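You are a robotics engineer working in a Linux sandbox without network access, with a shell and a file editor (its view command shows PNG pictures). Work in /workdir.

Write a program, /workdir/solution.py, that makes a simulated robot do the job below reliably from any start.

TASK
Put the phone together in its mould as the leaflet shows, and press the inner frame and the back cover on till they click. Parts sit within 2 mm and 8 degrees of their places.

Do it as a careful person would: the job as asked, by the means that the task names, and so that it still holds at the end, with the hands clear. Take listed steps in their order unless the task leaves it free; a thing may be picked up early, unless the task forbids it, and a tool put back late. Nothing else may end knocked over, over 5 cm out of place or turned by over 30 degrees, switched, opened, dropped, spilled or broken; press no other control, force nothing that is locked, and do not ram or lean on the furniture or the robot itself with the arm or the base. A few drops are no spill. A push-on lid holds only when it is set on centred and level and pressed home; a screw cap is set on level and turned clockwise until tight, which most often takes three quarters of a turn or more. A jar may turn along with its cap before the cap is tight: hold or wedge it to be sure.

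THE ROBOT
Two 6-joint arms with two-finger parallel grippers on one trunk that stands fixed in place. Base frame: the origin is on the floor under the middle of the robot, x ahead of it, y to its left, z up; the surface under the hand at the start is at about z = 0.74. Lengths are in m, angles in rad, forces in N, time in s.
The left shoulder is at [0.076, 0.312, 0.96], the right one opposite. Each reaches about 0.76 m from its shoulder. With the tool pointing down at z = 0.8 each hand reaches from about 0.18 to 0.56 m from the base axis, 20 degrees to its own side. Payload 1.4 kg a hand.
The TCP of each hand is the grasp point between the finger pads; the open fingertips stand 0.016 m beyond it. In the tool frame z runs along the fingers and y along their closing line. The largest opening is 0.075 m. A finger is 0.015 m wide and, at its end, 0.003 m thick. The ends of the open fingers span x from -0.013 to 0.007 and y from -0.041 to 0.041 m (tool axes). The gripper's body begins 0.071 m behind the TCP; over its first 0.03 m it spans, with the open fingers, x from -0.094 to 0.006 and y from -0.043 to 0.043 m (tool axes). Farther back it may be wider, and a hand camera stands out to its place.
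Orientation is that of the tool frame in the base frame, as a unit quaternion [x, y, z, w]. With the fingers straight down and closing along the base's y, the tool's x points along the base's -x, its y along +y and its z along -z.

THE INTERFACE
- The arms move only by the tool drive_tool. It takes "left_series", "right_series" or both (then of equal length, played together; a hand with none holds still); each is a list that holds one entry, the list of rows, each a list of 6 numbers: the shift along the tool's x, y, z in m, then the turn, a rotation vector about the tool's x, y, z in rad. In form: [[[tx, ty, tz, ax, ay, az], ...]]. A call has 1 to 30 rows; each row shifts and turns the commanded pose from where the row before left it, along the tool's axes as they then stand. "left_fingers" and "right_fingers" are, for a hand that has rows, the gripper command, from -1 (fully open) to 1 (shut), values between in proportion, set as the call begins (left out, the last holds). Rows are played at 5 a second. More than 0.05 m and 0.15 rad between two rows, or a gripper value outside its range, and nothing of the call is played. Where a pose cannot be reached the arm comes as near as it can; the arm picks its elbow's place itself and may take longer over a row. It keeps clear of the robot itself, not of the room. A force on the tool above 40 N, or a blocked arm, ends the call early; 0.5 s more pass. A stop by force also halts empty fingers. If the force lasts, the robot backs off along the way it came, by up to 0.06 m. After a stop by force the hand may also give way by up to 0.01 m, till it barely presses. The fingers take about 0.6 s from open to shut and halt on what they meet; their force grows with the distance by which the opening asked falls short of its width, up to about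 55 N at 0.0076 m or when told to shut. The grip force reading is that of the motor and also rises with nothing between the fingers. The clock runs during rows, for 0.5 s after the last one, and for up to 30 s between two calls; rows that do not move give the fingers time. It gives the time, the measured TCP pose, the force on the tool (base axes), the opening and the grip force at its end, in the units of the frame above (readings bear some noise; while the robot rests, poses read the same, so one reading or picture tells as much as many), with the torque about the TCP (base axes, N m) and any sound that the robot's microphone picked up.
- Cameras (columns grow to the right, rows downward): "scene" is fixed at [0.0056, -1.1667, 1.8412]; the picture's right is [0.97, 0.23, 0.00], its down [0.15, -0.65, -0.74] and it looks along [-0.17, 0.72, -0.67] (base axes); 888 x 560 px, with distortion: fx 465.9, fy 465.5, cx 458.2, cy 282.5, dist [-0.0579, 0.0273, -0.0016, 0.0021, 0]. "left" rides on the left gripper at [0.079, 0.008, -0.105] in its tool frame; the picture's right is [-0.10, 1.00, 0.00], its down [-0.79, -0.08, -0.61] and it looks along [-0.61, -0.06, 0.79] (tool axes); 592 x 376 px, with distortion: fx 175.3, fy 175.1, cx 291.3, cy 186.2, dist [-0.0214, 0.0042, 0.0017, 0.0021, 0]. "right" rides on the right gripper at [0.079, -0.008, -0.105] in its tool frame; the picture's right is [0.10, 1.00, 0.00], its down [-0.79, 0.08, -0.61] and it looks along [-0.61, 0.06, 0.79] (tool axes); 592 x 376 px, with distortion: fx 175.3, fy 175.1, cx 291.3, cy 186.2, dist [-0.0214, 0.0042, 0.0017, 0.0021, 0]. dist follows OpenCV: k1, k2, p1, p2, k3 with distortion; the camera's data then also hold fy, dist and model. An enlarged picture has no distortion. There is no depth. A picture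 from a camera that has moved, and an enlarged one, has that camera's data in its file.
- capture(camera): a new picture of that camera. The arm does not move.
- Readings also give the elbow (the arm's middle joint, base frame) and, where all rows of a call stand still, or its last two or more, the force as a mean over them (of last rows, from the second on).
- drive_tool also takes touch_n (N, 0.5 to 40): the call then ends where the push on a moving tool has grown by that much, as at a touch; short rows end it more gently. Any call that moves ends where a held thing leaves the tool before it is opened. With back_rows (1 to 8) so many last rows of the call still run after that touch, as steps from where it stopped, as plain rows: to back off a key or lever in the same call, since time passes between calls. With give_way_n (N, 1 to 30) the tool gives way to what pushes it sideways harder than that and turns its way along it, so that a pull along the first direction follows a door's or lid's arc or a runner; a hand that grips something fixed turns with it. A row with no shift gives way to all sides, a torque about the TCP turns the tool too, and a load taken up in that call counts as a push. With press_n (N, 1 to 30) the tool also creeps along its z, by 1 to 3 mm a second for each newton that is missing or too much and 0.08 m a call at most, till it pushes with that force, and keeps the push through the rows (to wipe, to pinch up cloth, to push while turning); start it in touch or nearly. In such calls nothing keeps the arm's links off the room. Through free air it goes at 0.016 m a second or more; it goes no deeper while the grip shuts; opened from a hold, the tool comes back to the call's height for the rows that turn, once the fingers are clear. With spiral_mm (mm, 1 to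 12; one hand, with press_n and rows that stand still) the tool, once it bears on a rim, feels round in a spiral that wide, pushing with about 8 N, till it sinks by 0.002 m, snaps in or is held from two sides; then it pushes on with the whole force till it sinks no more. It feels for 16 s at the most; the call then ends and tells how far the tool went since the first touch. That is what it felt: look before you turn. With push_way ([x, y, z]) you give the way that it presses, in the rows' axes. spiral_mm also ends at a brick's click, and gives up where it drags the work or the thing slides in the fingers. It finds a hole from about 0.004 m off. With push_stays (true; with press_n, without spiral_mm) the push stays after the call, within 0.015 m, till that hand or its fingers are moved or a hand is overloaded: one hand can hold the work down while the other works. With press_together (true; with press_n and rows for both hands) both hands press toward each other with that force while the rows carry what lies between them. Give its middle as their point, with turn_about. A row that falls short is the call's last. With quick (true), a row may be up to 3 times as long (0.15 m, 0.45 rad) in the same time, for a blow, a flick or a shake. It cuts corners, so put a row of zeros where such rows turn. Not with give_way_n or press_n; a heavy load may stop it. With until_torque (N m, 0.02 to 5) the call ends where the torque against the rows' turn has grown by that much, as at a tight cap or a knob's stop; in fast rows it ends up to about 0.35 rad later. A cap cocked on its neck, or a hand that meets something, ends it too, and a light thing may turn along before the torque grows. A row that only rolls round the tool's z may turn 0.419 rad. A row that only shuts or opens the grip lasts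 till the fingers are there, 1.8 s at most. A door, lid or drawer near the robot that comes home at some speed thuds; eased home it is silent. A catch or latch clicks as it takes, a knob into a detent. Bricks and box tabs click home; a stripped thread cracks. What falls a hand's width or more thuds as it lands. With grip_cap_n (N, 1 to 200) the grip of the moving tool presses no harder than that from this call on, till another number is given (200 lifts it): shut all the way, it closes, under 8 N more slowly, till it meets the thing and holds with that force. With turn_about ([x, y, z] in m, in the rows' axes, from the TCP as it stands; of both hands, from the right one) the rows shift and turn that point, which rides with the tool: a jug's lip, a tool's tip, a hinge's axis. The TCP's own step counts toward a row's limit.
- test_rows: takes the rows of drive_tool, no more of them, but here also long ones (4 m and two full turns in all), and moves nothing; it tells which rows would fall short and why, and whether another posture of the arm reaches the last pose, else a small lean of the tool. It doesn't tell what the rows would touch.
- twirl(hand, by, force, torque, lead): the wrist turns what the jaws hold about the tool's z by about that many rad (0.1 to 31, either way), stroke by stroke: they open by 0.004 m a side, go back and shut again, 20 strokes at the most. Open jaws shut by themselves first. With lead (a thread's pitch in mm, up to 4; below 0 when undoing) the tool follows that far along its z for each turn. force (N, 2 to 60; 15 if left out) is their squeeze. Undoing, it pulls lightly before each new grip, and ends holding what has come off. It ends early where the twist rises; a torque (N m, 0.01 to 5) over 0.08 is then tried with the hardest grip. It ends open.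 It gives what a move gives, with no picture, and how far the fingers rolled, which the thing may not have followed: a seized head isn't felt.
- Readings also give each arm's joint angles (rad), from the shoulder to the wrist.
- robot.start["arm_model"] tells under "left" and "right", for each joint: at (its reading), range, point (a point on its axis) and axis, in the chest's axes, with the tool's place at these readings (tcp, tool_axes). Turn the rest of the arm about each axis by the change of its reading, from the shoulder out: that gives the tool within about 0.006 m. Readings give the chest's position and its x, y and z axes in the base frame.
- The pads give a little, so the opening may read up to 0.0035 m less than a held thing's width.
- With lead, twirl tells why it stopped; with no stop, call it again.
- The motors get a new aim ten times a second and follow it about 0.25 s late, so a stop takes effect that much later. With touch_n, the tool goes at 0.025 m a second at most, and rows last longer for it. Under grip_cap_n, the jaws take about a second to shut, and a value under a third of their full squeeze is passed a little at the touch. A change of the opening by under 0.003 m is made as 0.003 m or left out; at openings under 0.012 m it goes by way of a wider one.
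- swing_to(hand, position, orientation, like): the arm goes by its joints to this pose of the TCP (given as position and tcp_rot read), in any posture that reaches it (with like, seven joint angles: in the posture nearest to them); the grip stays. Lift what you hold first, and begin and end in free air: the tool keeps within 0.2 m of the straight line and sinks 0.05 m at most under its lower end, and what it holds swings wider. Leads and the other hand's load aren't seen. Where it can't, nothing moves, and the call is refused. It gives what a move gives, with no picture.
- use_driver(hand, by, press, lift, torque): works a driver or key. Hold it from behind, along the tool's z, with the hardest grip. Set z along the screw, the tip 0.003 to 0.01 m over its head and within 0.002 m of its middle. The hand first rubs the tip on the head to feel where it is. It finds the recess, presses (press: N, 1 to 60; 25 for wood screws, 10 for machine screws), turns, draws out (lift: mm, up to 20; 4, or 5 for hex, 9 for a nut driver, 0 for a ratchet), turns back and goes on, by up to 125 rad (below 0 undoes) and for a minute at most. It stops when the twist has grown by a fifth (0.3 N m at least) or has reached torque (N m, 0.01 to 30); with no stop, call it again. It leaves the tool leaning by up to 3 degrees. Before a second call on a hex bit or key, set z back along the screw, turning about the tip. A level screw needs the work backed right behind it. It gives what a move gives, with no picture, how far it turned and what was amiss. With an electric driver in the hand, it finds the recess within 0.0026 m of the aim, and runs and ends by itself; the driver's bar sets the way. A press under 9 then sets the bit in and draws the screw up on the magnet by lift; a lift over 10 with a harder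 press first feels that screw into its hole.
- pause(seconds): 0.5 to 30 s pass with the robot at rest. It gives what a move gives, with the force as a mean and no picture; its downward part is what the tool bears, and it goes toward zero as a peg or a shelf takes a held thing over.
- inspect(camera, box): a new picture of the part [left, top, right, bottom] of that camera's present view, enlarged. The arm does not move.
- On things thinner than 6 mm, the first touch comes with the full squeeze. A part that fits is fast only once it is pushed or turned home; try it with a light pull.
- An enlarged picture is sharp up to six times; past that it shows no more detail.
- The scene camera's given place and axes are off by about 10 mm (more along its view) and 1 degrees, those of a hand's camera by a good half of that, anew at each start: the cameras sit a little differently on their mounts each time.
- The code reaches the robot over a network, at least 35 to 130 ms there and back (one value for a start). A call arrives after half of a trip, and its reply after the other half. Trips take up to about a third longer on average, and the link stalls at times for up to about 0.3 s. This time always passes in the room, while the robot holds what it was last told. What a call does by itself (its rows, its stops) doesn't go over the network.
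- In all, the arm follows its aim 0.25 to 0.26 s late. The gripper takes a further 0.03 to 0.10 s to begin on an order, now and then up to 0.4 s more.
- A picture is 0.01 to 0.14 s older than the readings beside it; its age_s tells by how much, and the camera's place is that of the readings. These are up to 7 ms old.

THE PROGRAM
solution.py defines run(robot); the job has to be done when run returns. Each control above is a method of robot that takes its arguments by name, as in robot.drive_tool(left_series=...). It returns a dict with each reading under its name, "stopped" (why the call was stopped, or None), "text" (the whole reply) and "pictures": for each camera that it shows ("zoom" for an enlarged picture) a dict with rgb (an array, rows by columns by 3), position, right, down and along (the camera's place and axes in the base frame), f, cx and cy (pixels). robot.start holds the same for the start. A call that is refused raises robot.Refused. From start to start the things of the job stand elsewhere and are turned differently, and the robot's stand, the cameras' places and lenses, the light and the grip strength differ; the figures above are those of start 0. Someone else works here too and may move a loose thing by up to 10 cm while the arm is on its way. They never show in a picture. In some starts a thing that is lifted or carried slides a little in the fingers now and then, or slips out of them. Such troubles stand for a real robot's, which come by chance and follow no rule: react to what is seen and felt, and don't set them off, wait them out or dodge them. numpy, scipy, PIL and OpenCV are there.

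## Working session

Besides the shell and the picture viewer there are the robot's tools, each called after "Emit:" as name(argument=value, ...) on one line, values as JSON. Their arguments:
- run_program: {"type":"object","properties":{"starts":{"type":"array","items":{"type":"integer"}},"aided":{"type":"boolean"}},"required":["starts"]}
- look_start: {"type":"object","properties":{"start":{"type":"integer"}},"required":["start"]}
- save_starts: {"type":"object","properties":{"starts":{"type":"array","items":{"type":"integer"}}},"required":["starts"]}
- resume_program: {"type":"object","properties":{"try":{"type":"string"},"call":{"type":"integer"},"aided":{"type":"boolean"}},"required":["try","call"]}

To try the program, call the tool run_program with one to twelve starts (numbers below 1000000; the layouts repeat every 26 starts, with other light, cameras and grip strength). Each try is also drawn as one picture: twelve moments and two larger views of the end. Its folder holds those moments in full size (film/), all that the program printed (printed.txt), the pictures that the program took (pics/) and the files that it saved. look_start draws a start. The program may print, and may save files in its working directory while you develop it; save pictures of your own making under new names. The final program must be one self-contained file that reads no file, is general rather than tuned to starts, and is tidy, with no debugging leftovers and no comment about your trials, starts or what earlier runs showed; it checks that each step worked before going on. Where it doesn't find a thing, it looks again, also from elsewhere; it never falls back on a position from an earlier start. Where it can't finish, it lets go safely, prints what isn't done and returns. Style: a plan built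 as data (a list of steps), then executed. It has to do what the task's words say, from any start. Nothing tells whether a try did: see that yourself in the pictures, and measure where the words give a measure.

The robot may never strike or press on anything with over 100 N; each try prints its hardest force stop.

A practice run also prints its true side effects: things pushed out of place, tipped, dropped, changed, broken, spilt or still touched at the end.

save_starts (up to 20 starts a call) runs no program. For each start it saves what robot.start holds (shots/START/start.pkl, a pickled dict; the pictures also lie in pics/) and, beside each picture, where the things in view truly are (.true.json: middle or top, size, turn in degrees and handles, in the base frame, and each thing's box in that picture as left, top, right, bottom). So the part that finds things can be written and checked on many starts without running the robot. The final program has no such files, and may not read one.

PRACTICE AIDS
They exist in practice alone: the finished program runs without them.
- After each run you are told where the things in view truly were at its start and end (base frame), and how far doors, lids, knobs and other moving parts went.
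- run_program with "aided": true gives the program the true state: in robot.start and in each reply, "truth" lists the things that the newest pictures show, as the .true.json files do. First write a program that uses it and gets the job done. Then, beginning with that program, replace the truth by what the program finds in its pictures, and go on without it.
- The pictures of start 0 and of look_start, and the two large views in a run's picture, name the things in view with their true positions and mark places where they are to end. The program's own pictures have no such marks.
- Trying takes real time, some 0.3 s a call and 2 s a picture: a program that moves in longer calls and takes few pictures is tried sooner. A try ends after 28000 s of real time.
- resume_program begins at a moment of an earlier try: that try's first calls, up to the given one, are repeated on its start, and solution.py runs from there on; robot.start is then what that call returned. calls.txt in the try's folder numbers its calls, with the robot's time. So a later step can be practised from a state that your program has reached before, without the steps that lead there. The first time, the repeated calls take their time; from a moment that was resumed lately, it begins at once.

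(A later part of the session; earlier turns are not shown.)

```bash
cd /workdir && sed -n '/STATE selfie/,$p' runs/080_start357/log.txt | grep -v AIM | head -150 | cut -c1-210
```

```text
STATE selfie camera 333
PICK selfie camera left spot [0.00 0.00 -0.05 0.00 0.00 0.00] roll/pitch [  0. -33.] elbows (1.19 1.38) cost 12.94 cpu 1.80 c 333
  L58l t552 c337 tip [208.7 -61.2  20.3] d [-1.5  1.3 -0.7] mat 0.86/88 mat 0.96/98 rul 1.00/22 sel 0.76/58 [204.86 -60.05 -3.20 0.00 0.00 1.71] 
  L59l t557 c342 tip [210.1 -60.1   4.6] d [ 0.3 -0.4 -0.2] mat 1.00/100 mat 1.00/100 rul 1.00/23 sel 0.82/62 [204.88 -60.07 -3.20 0.00 0.00 1.81] 
  L60l t577 c351 tip [208.7 -59.4   1. ] d [-0.2  0.4  0.2] mat 1.00/99 mat 1.00/99 rul 1.00/23 sel 0.80/61 [204.91 -60.10 -3.20 0.00 0.00 1.90] 
  HOPS 8 first [0.6 0.2 0.3] rms [0.9 1.3 1.5] bias [ 0.  -0.  -0.1 -0.1  0.1  0.1]
  CLOSED at [-0.26 0.45 0.62 -0.03 -0.36 -0.10] opening 0.30 of 8 kick [2.5 2.  4.1]
TROUBLE the fingers did not shut on the selfie camera c 353
STATE selfie camera 354
acquire right [-3.80 2.67 4.05 0.43 0.22 -0.11] [505.30 140.52 752.16 0.00 0.00 -87.80] c 362
  L61r t601 c368 tip [218.8 -84.5 152.5] d [-2.4  5.7  1.5] all 0.75/557 !mat 0.56/288 mat 1.00/343 mou 0.95/189 ++rul 1.00/89 
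cand selfie camera ((0.55 208.22 -52.47 0.63 10.72) (0.43 217.50 43.74 -0.15 12.31) (0.33 92.12 -71.68 -3.14 40.39))
  L62r t606 c371 tip [204.7 -40.8  33.8] d [ 0.3  0.  -0.4] all 0.96/412 mat 0.95/276 mou 0.96/135 rul 0.90/80 !sel 0.58/44 [207.89 -51.42 -2.50 -1.35 -1.41 10.42] sel 0.58/44 [207.77 -51.30 -2.84 -1.35 -1.05 1
  L63r t609 c374 tip [156.8 -89.3  32. ] d [ 0.6  1.  -0. ] all 0.89/337 mat 0.95/254 mou 0.96/106 rul 0.98/87 !sel 0.62/47 [206.04 -49.37 -8.17 1.29 1.88 10.61] sel 0.64/49 [205.99 -51.90 -4.60 -0.91 0.50 10.6
PICK selfie camera right spot [0.00 0.00 -0.05 0.00 0.00 90.00] roll/pitch [ -0. -27.] elbows (1.78 0.92) cost 12.79 cpu 2.11 c 374
  L64r t615 c378 tip [202.5 -44.7  24.6] d [-1.8  2.8  1.8] all 0.88/432 mat 1.00/190 mou 0.88/238 rul 1.00/45 !sel 0.63/48 [207.65 -55.16 -3.26 0.00 0.01 10.64] sel 0.62/47 [207.70 -55.25 -3.20 0.00 0.00 10.58
  L65r t621 c383 tip [207.  -53.9   2.2] d [ 0.2 -0.4 -0.1] all 0.84/371 mat 0.83/148 mou 0.82/221 rul 1.00/44 !sel 0.13/10 [207.78 -55.21 -3.19 -0.00 -0.00 10.68] sel 0.57/43 [208.44 -57.34 -3.20 0.00 0.00 9.3
  L66r t633 c389 tip [206.7 -53.8   0.2] d [-1.  -0.7 -0.2] all 0.78/325 mat 0.84/136 mou 0.80/209 rul 1.00/41 !sel 0.59/45 [208.39 -57.55 -3.26 -0.01 0.01 9.31] sel 0.59/45 [208.42 -57.75 -3.20 0.00 0.00 9.34]
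  HOPS 5 first [-0.3 -1.9 -1.6] rms [0.9 0.6 0.9] bias [-0.  -0.3  0.  -0.2 -0.1 -0.1]
  CLOSED at [0.44 1.37 0.31 0.06 -0.08 0.00] opening 0.00 of 8 kick [0. 0. 0.]
TROUBLE the fingers did not shut on the selfie camera c 391
STATE selfie camera 392
  L67r t643 c399 tip [226.8 -89.7 147. ] d [ 0.7 -1.1 -0.1] all 0.91/621 mat 1.00/337 mou 0.95/166 ++rul 1.00/89 
cand selfie camera ((0.57 208.68 -52.86 1.34 11.14) (0.39 163.07 -66.68 -1.51 -6.25) (0.34 217.27 45.90 -3.23 12.73))
  L68r t647 c402 tip [201.3 -42.3  31.1] d [ 0.5 -0.6 -0.8] all 0.96/419 mat 0.95/283 mou 0.96/135 rul 0.88/78 !sel 0.58/44 [208.05 -51.71 -2.04 -1.20 -1.81 10.48] sel 0.58/44 [207.95 -51.59 -2.36 -1.07 -1.62 1
  L69r t650 c405 tip [152.7 -91.8  31.5] d [1.6 1.  0.2] all 0.94/367 mat 0.95/253 mou 0.97/119 rul 0.96/85 !sel 0.58/44 [206.06 -49.39 -8.22 2.19 1.97 10.57] sel 0.62/47 [205.96 -52.06 -4.48 0.95 0.34 10.74] 
PICK selfie camera right spot [0.00 0.00 -0.05 0.00 0.00 90.00] roll/pitch [ -0. -27.] elbows (1.78 0.93) cost 12.77 cpu 2.26 c 405
  L70r t657 c409 tip [204.  -46.1  24. ] d [-2.6  1.5  1.9] all 0.87/429 mat 1.00/194 mou 0.88/238 rul 1.00/45 !sel 0.63/48 [207.77 -55.33 -3.26 -0.00 0.01 10.73] sel 0.63/48 [207.84 -55.42 -3.20 0.00 0.00 10.5
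TROUBLE the selfie camera is not where it was c 414
  L71r t663 c414 tip [207.5 -52.8   4.2] d [ 0.2  0.1 -0.1] all 0.84/370 mat 0.87/150 mou 0.82/219 rul 1.00/43 !sel 0.17/13 [207.86 -55.45 -3.21 -0.00 0.00 10.66] !sel 0.54/41 [208.43 -57.03 -3.21 -0.00 0.00 10
  HOPS 1 first [ 0.1 -1.1  0.4] rms  bias [-0.1  0.   0.1 -0.4 -0.1 -0. ]
STATE selfie camera 416
  L72r t672 c423 tip [226.4 -85.5 147.7] d [ 0.9 -0.9 -0.1] all 0.91/630 mat 1.00/340 mou 0.96/172 ++rul 1.00/89 
cand selfie camera ((0.58 208.46 -52.42 0.43 10.81) (0.31 207.33 -62.07 -3.95 -16.42) (0.31 88.44 25.53 -2.55 -16.26))
  L73r t676 c426 tip [203.9 -46.6  28.1] d [-0.4 -1.9 -1.3] all 0.96/395 mat 0.95/268 mou 0.97/131 rul 0.91/81 !sel 0.58/44 [208.07 -51.58 -2.39 -0.41 -1.48 10.23] sel 0.58/44 [207.99 -51.49 -2.60 -0.33 -1.36 1
  L74r t679 c429 tip [154.3 -93.7  28.4] d [1.  1.7 0.4] all 0.95/370 mat 0.95/253 mou 0.98/120 rul 0.97/86 !sel 0.53/41 [206.05 -49.22 -8.33 1.83 2.26 10.63] sel 0.62/47 [205.96 -52.01 -4.53 1.35 0.48 10.75] 
PICK selfie camera right spot [0.00 0.00 -0.05 0.00 0.00 90.00] roll/pitch [ -0. -27.] elbows (1.78 0.92) cost 12.78 cpu 2.15 c 429
  L75r t686 c433 tip [200.7 -45.4  24. ] d [-2.6  1.1  1.9] all 0.87/429 mat 1.00/192 mou 0.88/239 rul 1.00/46 !sel 0.62/47 [207.62 -55.25 -3.26 -0.00 0.01 10.76] sel 0.64/49 [207.68 -55.34 -3.20 0.00 0.00 10.6
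  L76r t692 c438 tip [208.4 -53.4   1.9] d [ 0.8  0.2 -0.4] all 0.86/377 mat 0.94/159 mou 0.82/219 rul 1.00/42 !sel 0.07/5 [207.71 -55.34 -3.19 0.00 -0.00 10.66] sel 0.59/45 [208.57 -57.09 -3.20 0.00 0.00 10.07
  L77r t698 c442 tip [208.5 -53.7   0.1] d [0.1 0.1 0.2] all 0.85/362 mat 0.95/157 mou 0.81/212 rul 1.00/42 !sel 0.30/23 [208.56 -57.28 -3.24 -0.00 0.01 10.26] sel 0.58/44 [208.68 -57.89 -3.20 0.00 0.00 10.01] 
  HOPS 3 first [ 0.6 -1.8 -1.6] rms [0.8 0.7 0.4] bias [ 0.  -0.1 -0.1 -0.1 -0.   0. ]
  CLOSED at [0.56 -0.64 0.19 0.04 -0.13 0.22] opening 0.00 of 8 kick [-0.2 -0.1  0. ]
TROUBLE the fingers did not shut on the selfie camera c 444
STATE selfie camera 445
  L78r t708 c452 tip [225.7 -88.  150.9] d [ 0.3 -0.8 -0.4] all 0.91/629 mat 1.00/339 mou 0.95/168 ++rul 1.00/89 
cand selfie camera ((0.58 208.54 -52.65 0.91 10.59) (0.35 215.39 45.71 -3.39 3.58) (0.28 180.09 -125.18 -4.00 -26.27))
TROUBLE the selfie camera is not where it was c 455
  L79r t712 c455 tip [202.7 -43.2  31.5] d [ 0.8 -0.6 -1. ] all 0.95/417 mat 0.94/279 mou 0.97/137 rul 0.89/79 !sel 0.46/35 [208.17 -52.51 -2.16 0.21 -1.81 10.19] !sel 0.46/35 [208.15 -52.49 -2.21 0.29 -1.77 10
  L80l t724 c464 tip [-13.9 -43.2 151.4] d [ 3.3 -1.8  1.1] all 0.80/776 mat 0.91/324 mou 0.97/306 +---+rul 1.00/64 
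  L81l t728 c470 tip [-143.1  -41.4  149.2] d [0.4 0.4 0.4] all 0.76/734 mat 0.80/339 mou 0.93/291 --+-rul 1.00/89 
  L82l t732 c476 tip [ 91.9 -66.2 150.3] d [-2.1  1.  -0.6] all 0.75/643 mat 1.00/291 mou 0.94/239 +-+rul 1.00/38 
cand selfie camera ((0.62 194.36 108.03 -5.45 3.01) (0.58 2.32 72.85 -6.14 3.19) (0.46 80.23 25.73 -5.73 1.33))
TROUBLE the selfie camera is not where it was c 479
  L83l t739 c479 tip [192.4 101.8  23.2] d [-0.2  0.6  0.8] mat 0.81/51 mat 0.81/50 
TROUBLE the selfie camera is not where it was c 482
  L84l t743 c482 tip [ 1.7 72.4 37.6] d [ 0.7 -0.6  1. ] all 0.77/339 mat 0.92/108 mou 0.88/126 -+ 
  L85l t747 c488 tip [-185.  -123.8  149.7] d [ 1.2  1.  -0.7] all 0.81/694 mat 0.80/361 mou 0.80/179 +-++rul 1.00/89 
  L86l t751 c494 tip [ -16.3 -119.5  148.8] d [-1.1  0.9 -0.6] all 0.81/848 mat 1.00/392 mou 0.97/281 +++-+rul 0.97/86 
  L87r t759 c501 tip [ 211.1 -117.1  151.3] d [-1.   0.9  1. ] all 0.94/530 mat 1.00/358 mou 0.94/152 -rul 0.98/87 
cand selfie camera ((0.56 8.37 -68.23 0.29 1.26) (0.53 2.28 -70.49 5.88 2.25) (0.50 30.63 -64.29 -6.85 1.68))
TROUBLE the selfie camera is not where it was c 505
  L88l t771 c505 tip [ 15.8 -59.3  30.8] d [ 0.5 -0.5 -0.2] mou 0.88/683 !sel 0.49/37 [10.30 -68.42 2.24 1.07 0.91 0.62] !sel 0.51/39 [10.37 -68.30 1.95 1.26 0.56 0.37] 
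TROUBLE the selfie camera is not where it was c 508
  L89l t774 c508 tip [  8.  -60.1  28.4] d [ 0.4 -0.2  0.1] mou 0.89/656 !sel 0.38/29 [0.85 -69.76 5.17 -0.88 0.71 1.42] !sel 0.50/38 [2.78 -69.75 5.06 -1.20 0.65 0.65] 
  L90l t777 c514 tip [123.3 -11.1 150.3] d [-0.2 -0.   0.8] all 0.77/445 mat 0.92/208 mou 0.98/115 ++- 
  L91l t780 c520 tip [-24.9   6.6 151. ] d [-0.1  0.2  0.7] all 0.84/818 mat 1.00/309 mou 0.94/269 ++-+rul 1.00/26 
  L92l t784 c526 tip [-183.5   17.5  150. ] d [ 2.1 -0.1 -0.5] all 0.81/657 mat 0.95/245 mou 0.79/251 ++++ 
cand selfie camera ((0.62 15.39 64.69 8.27 3.44) (0.58 192.69 106.62 -3.83 -7.08) (0.56 -2.91 63.41 8.70 2.56))
  L93l t791 c529 tip [11.1 71.1 31.6] d [-1.9  0.9 -0.2] all 0.92/310 mat 1.00/110 mou 0.97/139 +sel 0.79/60 [11.66 66.64 2.59 0.62 5.35 2.92] 
  L94l t793 c532 tip [71.5 35.3 31.4] d [-1.2  0.2  0.2] all 0.88/225 mat 0.83/73 mou 0.89/151 !sel 0.49/37 [12.34 68.12 0.92 1.30 4.24 2.91] sel 0.62/47 [12.42 66.61 1.67 1.14 4.89 2.59] 
PICK selfie camera left spot [0.00 0.00 -0.05 0.00 0.00 90.00] roll/pitch [  0. -30.] elbows (1.20 1.60) cost 12.22 cpu 2.59 c 532
  L95l t800 c536 tip [14.9 71.4 22.7] d [1.8 0.1 0.5] all 0.94/164 mat 1.00/27 mou 0.94/139 !sel 0.47/36 [12.73 66.40 1.72 1.07 5.15 2.77] sel 0.68/52 [12.84 65.93 1.40 1.37 4.78 3.48] 
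TROUBLE the selfie camera is not where it was c 541
  L96l t805 c541 tip [12.7 68.4  6.6] d [ 0.  -0.2 -0.4] all 0.89/137 mat 0.70/16 mou 0.92/121 !sel 0.57/43 [12.88 66.93 0.63 1.75 4.34 3.34] !sel 0.54/41 [12.33 70.31 2.15 1.13 5.00 5.40] 
  HOPS 1 first [ 0.1 -1.3 -1.9] rms  bias [-0.  -0.  -0.3  0.2 -0.  -0.1]
STATE selfie camera 543
  L97l t816 c551 tip [-11.5  -9.3 153.3] d [ 0.3 -0.8  0.5] all 0.84/833 mat 1.00/313 mou 0.88/273 ++--rul 1.00/35 
cand selfie camera ((0.62 14.37 72.76 -4.52 3.15) (0.62 -2.18 63.36 7.39 2.72) (0.61 16.25 65.26 7.12 3.42))
TROUBLE the selfie camera is not where it was c 554
  L98l t821 c554 tip [14.4 75.  32.3] d [-2.4  1.  -0.4] all 0.85/282 mat 0.97/111 mou 0.93/125 + 
  L99l t823 c557 tip [-0.5 67.3 31.2] d [ 1.7 -0.6 -0. ] all 0.76/343 mat 0.85/90 mou 0.93/147 +-!sel 0.70/53 [-1.00 63.36 5.52 -0.35 1.54 3.27] sel 0.72/55 [-1.26 63.31 6.10 3.62 2.20 4.28] 
  L100l t826 c560 tip [57.2 31.8 25.5] d [-2.1  0.6 -0.8] all 0.91/253 mat 0.92/68 mou 0.88/179 !sel 0.68/52 [1.56 70.51 -1.51 7.66 -2.40 2.87] sel 0.57/43 [4.23 69.94 5.51 4.84 1.86 4.51] 
  L101l t829 c566 tip [-14.3 -47.7 152.3] d [ 1.9 -1.1  0.2] all 0.91/899 mat 1.00/360 mou 0.97/306 +++++rul 1.00/67 
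  L102l t833 c572 tip [-144.5  -39.2  150.5] d [-0.8  0.3  0.6] all 0.92/906 mat 1.00/427 mou 0.91/285 ++++rul 1.00/89 
  L103l t837 c578 tip [ 98.7 -59.4 151.4] d [-1.3  0.5 -0.4] all 0.81/679 mat 1.00/287 mou 0.96/236 +-+rul 1.00/36 
cand selfie camera ((0.63 194.32 107.84 -5.42 22.18) (0.59 7.15 -68.24 5.58 1.70) (0.57 202.70 -51.02 -3.26 10.80))
TROUBLE the selfie camera is not where it was c 581
  L104l t844 c581 tip [190.3 101.1  23.6] d [0.2 0.2 0.4] mat 0.81/52 mat 0.81/52 
TROUBLE the selfie camera is not where it was c 584
  L105l t847 c584 tip [ 14.  -55.   32.1] d [ 1.1 -0.3 -0.5] mou 0.89/694 !sel 0.51/39 [8.99 -68.91 3.73 -0.26 2.21 1.25] !sel 0.51/39 [9.03 -68.85 3.58 -0.18 2.02 1.10] 
  L106l t851 c590 tip [-185.6 -122.9  152. ] d [1.9 0.5 0.7] all 0.93/794 mat 1.00/424 mou 0.94/212 ++++rul 1.00/89 
  L107l t855 c596 tip [ -17.8 -123.5  150.3] d [-1.8  0.9 -0.5] all 0.90/934 mat 1.00/391 mou 0.98/282 +++++rul 1.00/89 
  L108r t863 c603 tip [ 209.6 -120.2  146.4] d [ 0.5 -0.4 -0.3] all 0.94/529 mat 1.00/350 mou 0.94/154 -rul 0.99/88 
cand selfie camera ((0.58 5.72 -63.21 -9.27 1.37) (0.54 9.36 -66.48 -3.88 1.26) (0.51 2.34 -70.36 5.49 2.45))
TROUBLE the selfie camera is not where it was c 607
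  L109l t875 c607 tip [ 12.1 -53.3  27.6] d [ 0.6 -0.6 -0.2] mou 0.88/687 !sel 0.28/21 [6.31 -64.98 -11.12 0.10 -0.36 1.09] !sel 0.28/21 [6.16 -65.17 -10.46 0.16 -0.32 0.78] 
  L110l t878 c613 tip [121.7 -12.1 148.6] d [-1.3  0.5  0.6] all 0.67/391 mat 0.67/159 mou 0.98/118 ++- 
  L111l t882 c619 tip [-20.1   6.9 148. ] d [ 2.8 -0.6  0.7] all 0.87/835 mat 1.00/305 mou 0.91/256 ++++rul 1.00/25 
  L112l t886 c625 tip [-186.1   17.8  153.7] d [ 0.  -0.1 -0.3] all 0.78/636 mat 1.00/256 mou 0.70/232 +++- 
cand selfie camera ((0.60 15.61 64.98 7.84 3.33) (0.59 192.69 106.24 -3.27 2.92) (0.55 -23.55 92.72 -14.43 2.70))
  L113l t893 c628 tip [12.4 68.4 31.1] d [-3.1  1.3  0. ] all 0.87/309 mat 1.00/107 mou 0.98/144 +sel 0.76/58 [11.91 66.94 2.24 0.65 4.96 2.92] 
  L114l t895 c631 tip [73.5 32.7 29.1] d [-0.3 -0.3 -0.4] all 0.86/223 mat 0.85/73 mou 0.87/152 !sel 0.47/36 [12.45 68.18 0.86 1.15 3.98 2.89] sel 0.61/46 [12.49 66.87 1.27 1.10 4.30 3.40] 
PICK selfie camera left spot [0.00 0.00 1.15 0.00 0.00 90.00] roll/pitch [  0. -30.] elbows (1.20 1.60) cost 16.38 cpu 2.46 c 631
  L115l t902 c635 tip [16.4 71.6 20.4] d [ 2.  -0.   0.2] all 0.95/164 mat 1.00/25 mou 0.94/140 !sel 0.72/55 [13.13 67.63 0.01 0.01 0.00 3.38] sel 0.74/56 [13.13 67.66 0.00 0.00 0.00 3.20] 
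  L116l t907 c640 tip [12.5 71.3 10.7] d [-0.1  0.1 -0.1] all 0.89/140 !mat 0.61/14 !mat 0.61/14 mou 0.95/128 !sel 0.64/49 [13.01 67.60 -0.02 -0.01 -0.01 3.23] sel 0.75/57 [14.28 67.47 0.00 0.00 0.00 3.24] 
  L117l t933 c651 tip [13.9 71.7  4.5] d [ 0.5 -0.1  0.1] all 0.89/133 !mat 0.64/14 !mat 0.64/14 mou 0.93/118 !sel 0.74/56 [14.42 67.42 -0.01 0.00 0.01 3.29] sel 0.79/60 [14.44 67.34 0.00 0.00 0.00 3.12] 
  HOPS 10 first [-0.4 -0.5  2.2] rms [1.1 1.1 0.7] bias [-0.   0.1  0.  -0.2 -0.2  0. ]
  CLOSED at [0.24 -0.01 -0.29 0.20 0.08 0.15] opening 0.00 of 8 kick [ 0.1 -0.  -0.1]
TROUBLE the fingers did not shut on the selfie camera c 653
STATE selfie camera 654
  L118l t944 c662 tip [-11.3 -10.3 149.2] d [ 0.1 -0.9 -0.2] all 0.91/895 mat 1.00/315 mou 0.96/302 +++-rul 1.00/37 
cand selfie camera ((0.63 16.15 65.06 7.43 3.34) (0.61 -2.18 63.24 7.64 2.48) (0.59 17.49 73.42 -4.99 2.98))
  L119l t949 c665 tip [15.6 66.9 29.2] d [-0.2  0.3 -0.5] all 0.95/319 mat 1.00/103 mou 0.98/146 +sel 0.78/59 [12.05 67.22 2.01 0.52 4.98 2.84] 
  L120l t951 c668 tip [76.3 35.4 33.4] d [-2.4  1.3  0.7] all 0.89/221 mat 0.68/73 mou 0.89/147 !sel 0.54/41 [12.46 68.20 0.92 0.96 4.06 2.86] sel 0.70/53 [12.47 67.16 1.10 1.03 4.09 4.03] 
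PICK selfie camera left spot [0.00 0.00 1.15 0.00 0.00 90.00] roll/pitch [  0. -30.] elbows (1.19 1.60) cost 16.39 cpu 2.74 c 668
  L121l t958 c672 tip [16.  72.1 18.3] d [ 3.  -0.4 -0. ] all 0.91/155 mat 0.96/23 mou 0.93/138 !sel 0.74/56 [13.18 67.78 0.01 0.01 0.00 3.91] sel 0.71/54 [13.17 67.80 0.00 0.00 0.00 3.45] 
  L122l t964 c677 tip [12.4 71.6  7.9] d [-0.9  0.5  0.5] all 0.87/137 !mat 0.64/14 !mat 0.64/14 mou 0.95/121 !sel 0.47/36 [13.40 67.78 -0.00 0.01 0.02 3.51] sel 0.59/45 [12.33 67.50 0.00 0.00 0.00 3.08] 
  L123l t970 c681 tip [12.1 71.6  4.2] d [-0.7  0.1 -0.4] all 0.90/135 mat 0.68/15 mou 0.94/120 !sel 0.66/50 [12.36 67.49 -0.01 -0.00 0.00 3.02] sel 0.64/49 [13.11 67.26 0.00 0.00 0.00 3.08] 
  HOPS 3 first [ 0.4 -0.7 -1.3] rms [0.7 0.1 0.8] bias [-0.1  0.  -0.2  0.2 -0.1  0. ]
  CLOSED at [0.58 0.90 -0.45 0.01 -0.12 0.05] opening 0.00 of 8 kick [ 0.   0.  -0.2]
TROUBLE the fingers did not shut on the selfie camera c 683
STATE selfie camera 684
  L124l t981 c692 tip [-12.4  -9.8 152.5] d [ 0.8 -1.1  0.2] all 0.90/890 mat 1.00/314 mou 0.88/276 ++++rul 1.00/36 
cand selfie camera ((0.64 -2.20 63.20 7.81 2.64) (0.62 16.09 64.91 7.75 3.33) (0.59 14.71 73.44 -5.41 3.28))
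  L125l t986 c695 tip [-0.7 62.9 23.6] d [ 0.6  0.1 -0.2] all 0.93/322 mat 1.00/91 mou 0.95/167 +!sel 0.74/56 [-0.92 63.10 5.14 -0.35 1.48 3.23] sel 0.64/49 [-0.96 63.81 4.50 0.02 3.93 3.92] 
  L126l t989 c698 tip [-69.1  81.9  25.9] d [-0.4  0.3  0.7] all 0.82/391 mat 0.96/158 mou 0.86/125 -+!sel 0.37/32 [-0.99 63.53 4.71 -0.36 2.89 3.88] sel 0.75/57 [-0.33 65.95 4.47 0.76 3.91 4.84] 
  L127l t992 c701 tip [16.  71.4 35. ] d [-2.3  0.6 -0.3] all 0.85/305 mat 0.85/99 mou 0.91/141 +!sel 0.74/56 [15.63 65.46 4.63 -0.56 5.28 2.60] sel 0.71/54 [15.43 64.42 6.01 3.76 1.88 4.40] 
  L128l t994 c704 tip [76.  33.7 28.2] d [ 0.3 -0.6 -0.6] all 0.87/219 mat 0.86/73 mou 0.87/146 !sel 0.64/49 [18.55 71.13 -1.19 7.46 -2.51 3.04] sel 0.55/42 [15.03 66.51 6.56 3.65 1.96 4.30] 
  L129l t998 c710 tip [-15.2 -44.6 154.3] d [ 1.3 -0.4  0. ] all 0.96/940 mat 1.00/358 mou 0.97/305 +++++rul 1.00/65 
  L130l t1001 c716 tip [-140.9  -36.6  150.1] d [ 0.6  0.1 -0.1] all 0.90/1004 mat 1.00/429 mou 0.91/286 +++-+rul 1.00/89 
  L131l t1005 c722 tip [ 97.8 -61.3 150.5] d [-1.5  0.8 -0.2] all 0.90/756 mat 1.00/286 mou 0.97/240 +++rul 1.00/37 
cand selfie camera ((0.63 193.95 107.41 -4.98 22.10) (0.59 7.15 -68.14 5.54 1.55) (0.57 -1.16 65.76 3.83 2.29))
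  L132l t1012 c725 tip [191.8 101.   29.9] d [0.3 0.7 1.3] mat 0.83/54 mat 0.83/54 !sel 0.71/12 [193.28 107.93 -4.29 0.27 0.54 22.11] sel 0.71/12 [193.14 108.03 -4.27 -0.23 0.39 22.10] 
  L133l t1015 c728 tip [223.2  41.   25.5] d [-1.1  0.4 -1.3] mat 0.83/65 mat 0.95/74 sel 0.88/14 [193.42 107.98 -4.40 -0.84 0.72 22.10] 
PICK selfie camera right spot [0.00 0.00 1.85 0.00 0.00 90.00] roll/pitch [  0. -36.] elbows (1.04 1.19) cost 26.24 cpu 3.11 c 728
TROUBLE the selfie camera is not where it was c 734
  L134r t1033 c734 tip [193.2 110.2  17.3] d [-0.9  0.3  1.8] all 0.89/174 mat 0.94/65 mou 0.83/111 !sel 0.53/40 [193.03 106.82 -3.30 -0.01 0.02 22.13] !sel 0.50/38 [193.09 106.47 -3.23 -0.00 0.01 21.91] 
STATE selfie camera 736
  L135r t1040 c743 tip [231.9  12.5 147.6] d [-1.8 -0.6 -0.5] all 0.92/734 mat 1.00/378 mou 0.95/277 +rul 1.00/69 
cand selfie camera ((0.50 194.37 103.36 -0.06 -16.36) (0.37 219.32 109.91 -0.73 22.02) (0.35 188.17 109.34 -0.68 -25.10))
  L136r t1045 c746 tip [199.6 102.2  31.7] d [0.5 0.4 0.3] all 0.99/291 mat 1.00/157 mou 0.98/134 !sel 0.54/41 [194.45 103.22 -1.21 0.43 -1.33 -16.19] sel 0.57/43 [194.53 103.14 -1.14 0.28 -1.08 -15.91] 
  L137r t1048 c749 tip [138.2  70.8  39.7] d [ 0.8 -0.1 -0.4] all 0.84/374 mat 0.98/138 mou 0.92/163 -!sel 0.57/43 [193.26 105.31 -2.94 1.28 -0.69 -15.73] sel 0.58/44 [193.30 103.62 -1.88 0.70 -1.26 -15.48] 
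PICK selfie camera right spot [0.00 0.00 1.85 0.00 0.00 90.00] roll/pitch [  0. -36.] elbows (0.80 1.18) cost 34.16 cpu 3.22 c 749
TROUBLE the selfie camera is not where it was c 753
  L138r t1056 c753 tip [192.5 107.5  18.2] d [-0.7 -0.2 -0.3] mat 0.92/49 mat 1.00/53 !sel 0.55/42 [192.89 104.57 -2.66 0.08 -0.11 -15.36] !sel 0.50/38 [193.07 105.32 -3.01 0.03 -0.04 -16.00] 
END calls 755 cpu 146.09
```

```bash
cd /workdir && cat dev/raw.py; python3 dev/raw.py 080_start352 26.1 29.1 30.1 31.4 && cp pics/a.png pics/b.png && python3 dev/raw.py 080_start357 60.1 62.1 63.1 66.1; sed -n '/PICK logic/,/PICK charging/p' runs/080_start352/log.txt | grep -v AIM | cut -c1-200 | head -40
```

```text
"""raw.py run look.pic ... -> pics/a.png (raw pictures, 3 per row)"""
import pickle,sys,glob,cv2,numpy as np
L=pickle.load(open(glob.glob(f'/workdir/runs/{sys.argv[1]}*/looks.pkl')[0],'rb'))
ims=[]
for a in sys.argv[2:]:
    i,k=(a.split('.')+['0'])[:2]
    im=cv2.imdecode(L[int(i)]['pictures'][int(k)]['png'],1)
    im=cv2.resize(im,(592,376)); cv2.putText(im,a,(5,20),0,.7,(255,255,0),2); ims.append(im)
n=3 if len(ims)>4 else 2
while len(ims)%n: ims.append(np.zeros_like(ims[0]))
cv2.imwrite('/workdir/pics/a.png',np.concatenate([np.concatenate(ims[i:i+n],1) for i in range(0,len(ims),n)],0)[...,::-1])
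PICK logic board right spot [0.00 0.00 -0.80 0.00 0.00 0.00] roll/pitch [ 0. -0.] elbows (1.78 1.30) cost 8.29 cpu 1.08 c 36
  L3r t71 c40 tip [149.9 -72.5  20.6] d [-0.1  2.7 -0.1] all 0.88/307 mat 1.00/89 mou 0.86/96 +++rul 1.00/25 log 0.91/181 [149.99 -74.86 -3.20 0.00 0.00 3.15] 
  L4r t77 c45 tip [148.7 -76.6  -1. ] d [-1.3 -0.5 -0.2] all 0.92/300 mat 1.00/78 mou 0.84/83 +++rul 1.00/22 log 0.93/185 [149.99 -74.90 -3.20 0.00 0.00 3.14] 
  L5r t89 c51 tip [149.9 -75.8  -3.6] d [ 0.4 -0.2  0.2] all 0.96/310 mat 1.00/78 mou 0.86/80 +++rul 1.00/22 log 0.93/186 [149.97 -74.91 -3.20 0.00 0.00 3.11] 
  HOPS 5 first [-0.  -1.2 -0.8] rms [0.5 0.6 1.2] bias [-0.  -0.1 -0.  -0.1 -0.1 -0.1]
  CLOSED at [-0.11 -0.93 0.43 -0.09 0.08 0.10] opening 38.60 of 39 kick [-0.2 -0.   0. ]
  L6r t92 c54 tip [149.9 -75.7  -3.5] d [0.2 0.1 0. ] all 0.92/229 mat 1.00/84 mou 0.84/79 ++rul 1.00/26 log 0.90/156 [150.09 -75.71 -2.78 -1.23 -0.55 3.34] 
     held 0.94/109 38.60 [-0.18 0.02 0.27 0.01 -0.17 -0.00] to seat [105.12 -44.95 -4.78 -1.23 -0.55 3.34]
  IN HAND [-0.21 -0.01 0.04 1.17 0.58 -0.10]
TROUBLE the right arm was stopped: stopped in row 9 (right hand): the held thing left the tool; the commanded pose is now the measured one c 57
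  RELEASE logic board [2.82 -1.01 24.89 -0.11 -0.03 0.08] spare 4.00 c 57
     kick [0.3 0.3 0.3]
STATE logic board 58
  L7r t106 c65 tip [ 74.9 -77.  148.2] d [ 1.  -1.4 -0.5] all 0.87/935 mat 1.00/368 mou 0.97/278 ++++++++rul 1.00/81 
cand logic board ((0.77 48.54 -28.72 4.63 -0.09) (0.38 45.06 7.17 7.56 0.37) (0.34 52.17 13.19 -4.64 179.10))
  L8r t112 c68 tip [ 45.  -24.5  30.9] d [-0.9  0.6  0.3] mou 0.86/760 log 0.98/114 [48.37 -28.39 4.03 0.06 -0.47 -0.09] 
  L9r t115 c71 tip [-10.3 -60.8  25.4] d [ 3.2  0.1 -1.9] mou 0.79/766 log 0.99/115 [48.26 -28.28 3.80 0.25 -0.21 -0.12] 
  L10r t118 c74 tip [ 39.6 -26.9  33.5] d [-1.5  0.3  1.2] mou 0.90/735 log 0.99/115 [47.92 -28.01 3.17 0.63 0.14 -0.16] 
  L11r t120 c77 tip [-19. -64.  30.] d [ 1.  -0.7 -1.3] mou 0.82/782 log 0.99/115 [48.16 -28.34 3.83 0.20 -0.13 -0.14] 
  OFFSET logic board [3.34 2.53 1.83 0.20 -0.13 -0.11] sd z 0.15 c 77
  COAX logic board
  L12r t126 c80 tip [ 43.8 -31.1  19.9] d [0.5 1.7 0.7] mou 0.85/551 
  L13r t131 c84 tip [ 43.4 -33.5  13.5] d [-1.  -0.7  0. ] mou 0.84/535 
  L14r t137 c87 tip [ 43.9 -31.5  11.4] d [0.7 0.5 0.1] mou 0.84/535 
  HOPS 3 first [ 0.2 -0.5 -0.4] rms [1.  0.9 1.4] bias [-0.  -0.  -0.1 -0.   0.  -0.1]
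  PUSH clicks 0 calls 4 tip [ 42.9 -32.6   8.8]
  L15r t151 c97 tip [ 42.8 -34.1  19.7] d [-0.7 -0.2 -0.2] mou 0.82/772 log 1.00/116 [45.21 -30.72 2.63 -0.56 -3.04 2.32] 
  L16r t154 c100 tip [  27.4 -103.3   18.5] d [1.9 1.  0.1] mou 0.72/534 log 0.99/115 [45.42 -30.68 2.90 -0.53 -3.31 2.33] 
  OFFSET logic board [0.61 0.26 0.90 -0.53 -3.31 2.40] sd z 0.13 c 100
  COAX logic board
  L17r t158 c103 tip [ 39.  -34.   23.9] d [-2.5 -0.9  0.3] mou 0.86/573 
  L18r t164 c107 tip [ 43.4 -35.2  12.3] d [ 1.1  0.2 -0.2] mou 0.81/516 
  L19r t178 c113 tip [ 41.1 -33.5   9.3] d [0.5 0.3 0. ] mou 0.82/524 
  L20r t181 c115 tip [ 40.2 -34.9   9.5] d [-0.5 -0.3  0.1] mou 0.82/522 
  HOPS 7 first [ 0.9 -0.8 -0.7] rms [0.6 0.8 1.2] bias [ 0.   0.  -0.2  0.   0.  -0. ]
  PUSH clicks 0 calls 4 tip [ 36.9 -35.8   7.2]
  L21r t196 c125 tip [ 37.  -37.3  18.8] d [ 0.6  0.4 -0.3] mou 0.83/766 log 1.00/116 [44.41 -31.21 1.94 -0.56 0.06 0.13] 
  L22r t198 c128 tip [  18.8 -105.3   20.8] d [1.1 0.  1.1] mou 0.74/559 log 0.99/115 [44.41 -31.21 1.95 -0.29 0.04 -0.02] 
  OFFSET logic board [-0.44 -0.17 -0.05 -0.29 0.04 0.09] sd z 0.13 c 128
STATE charging board 128
```

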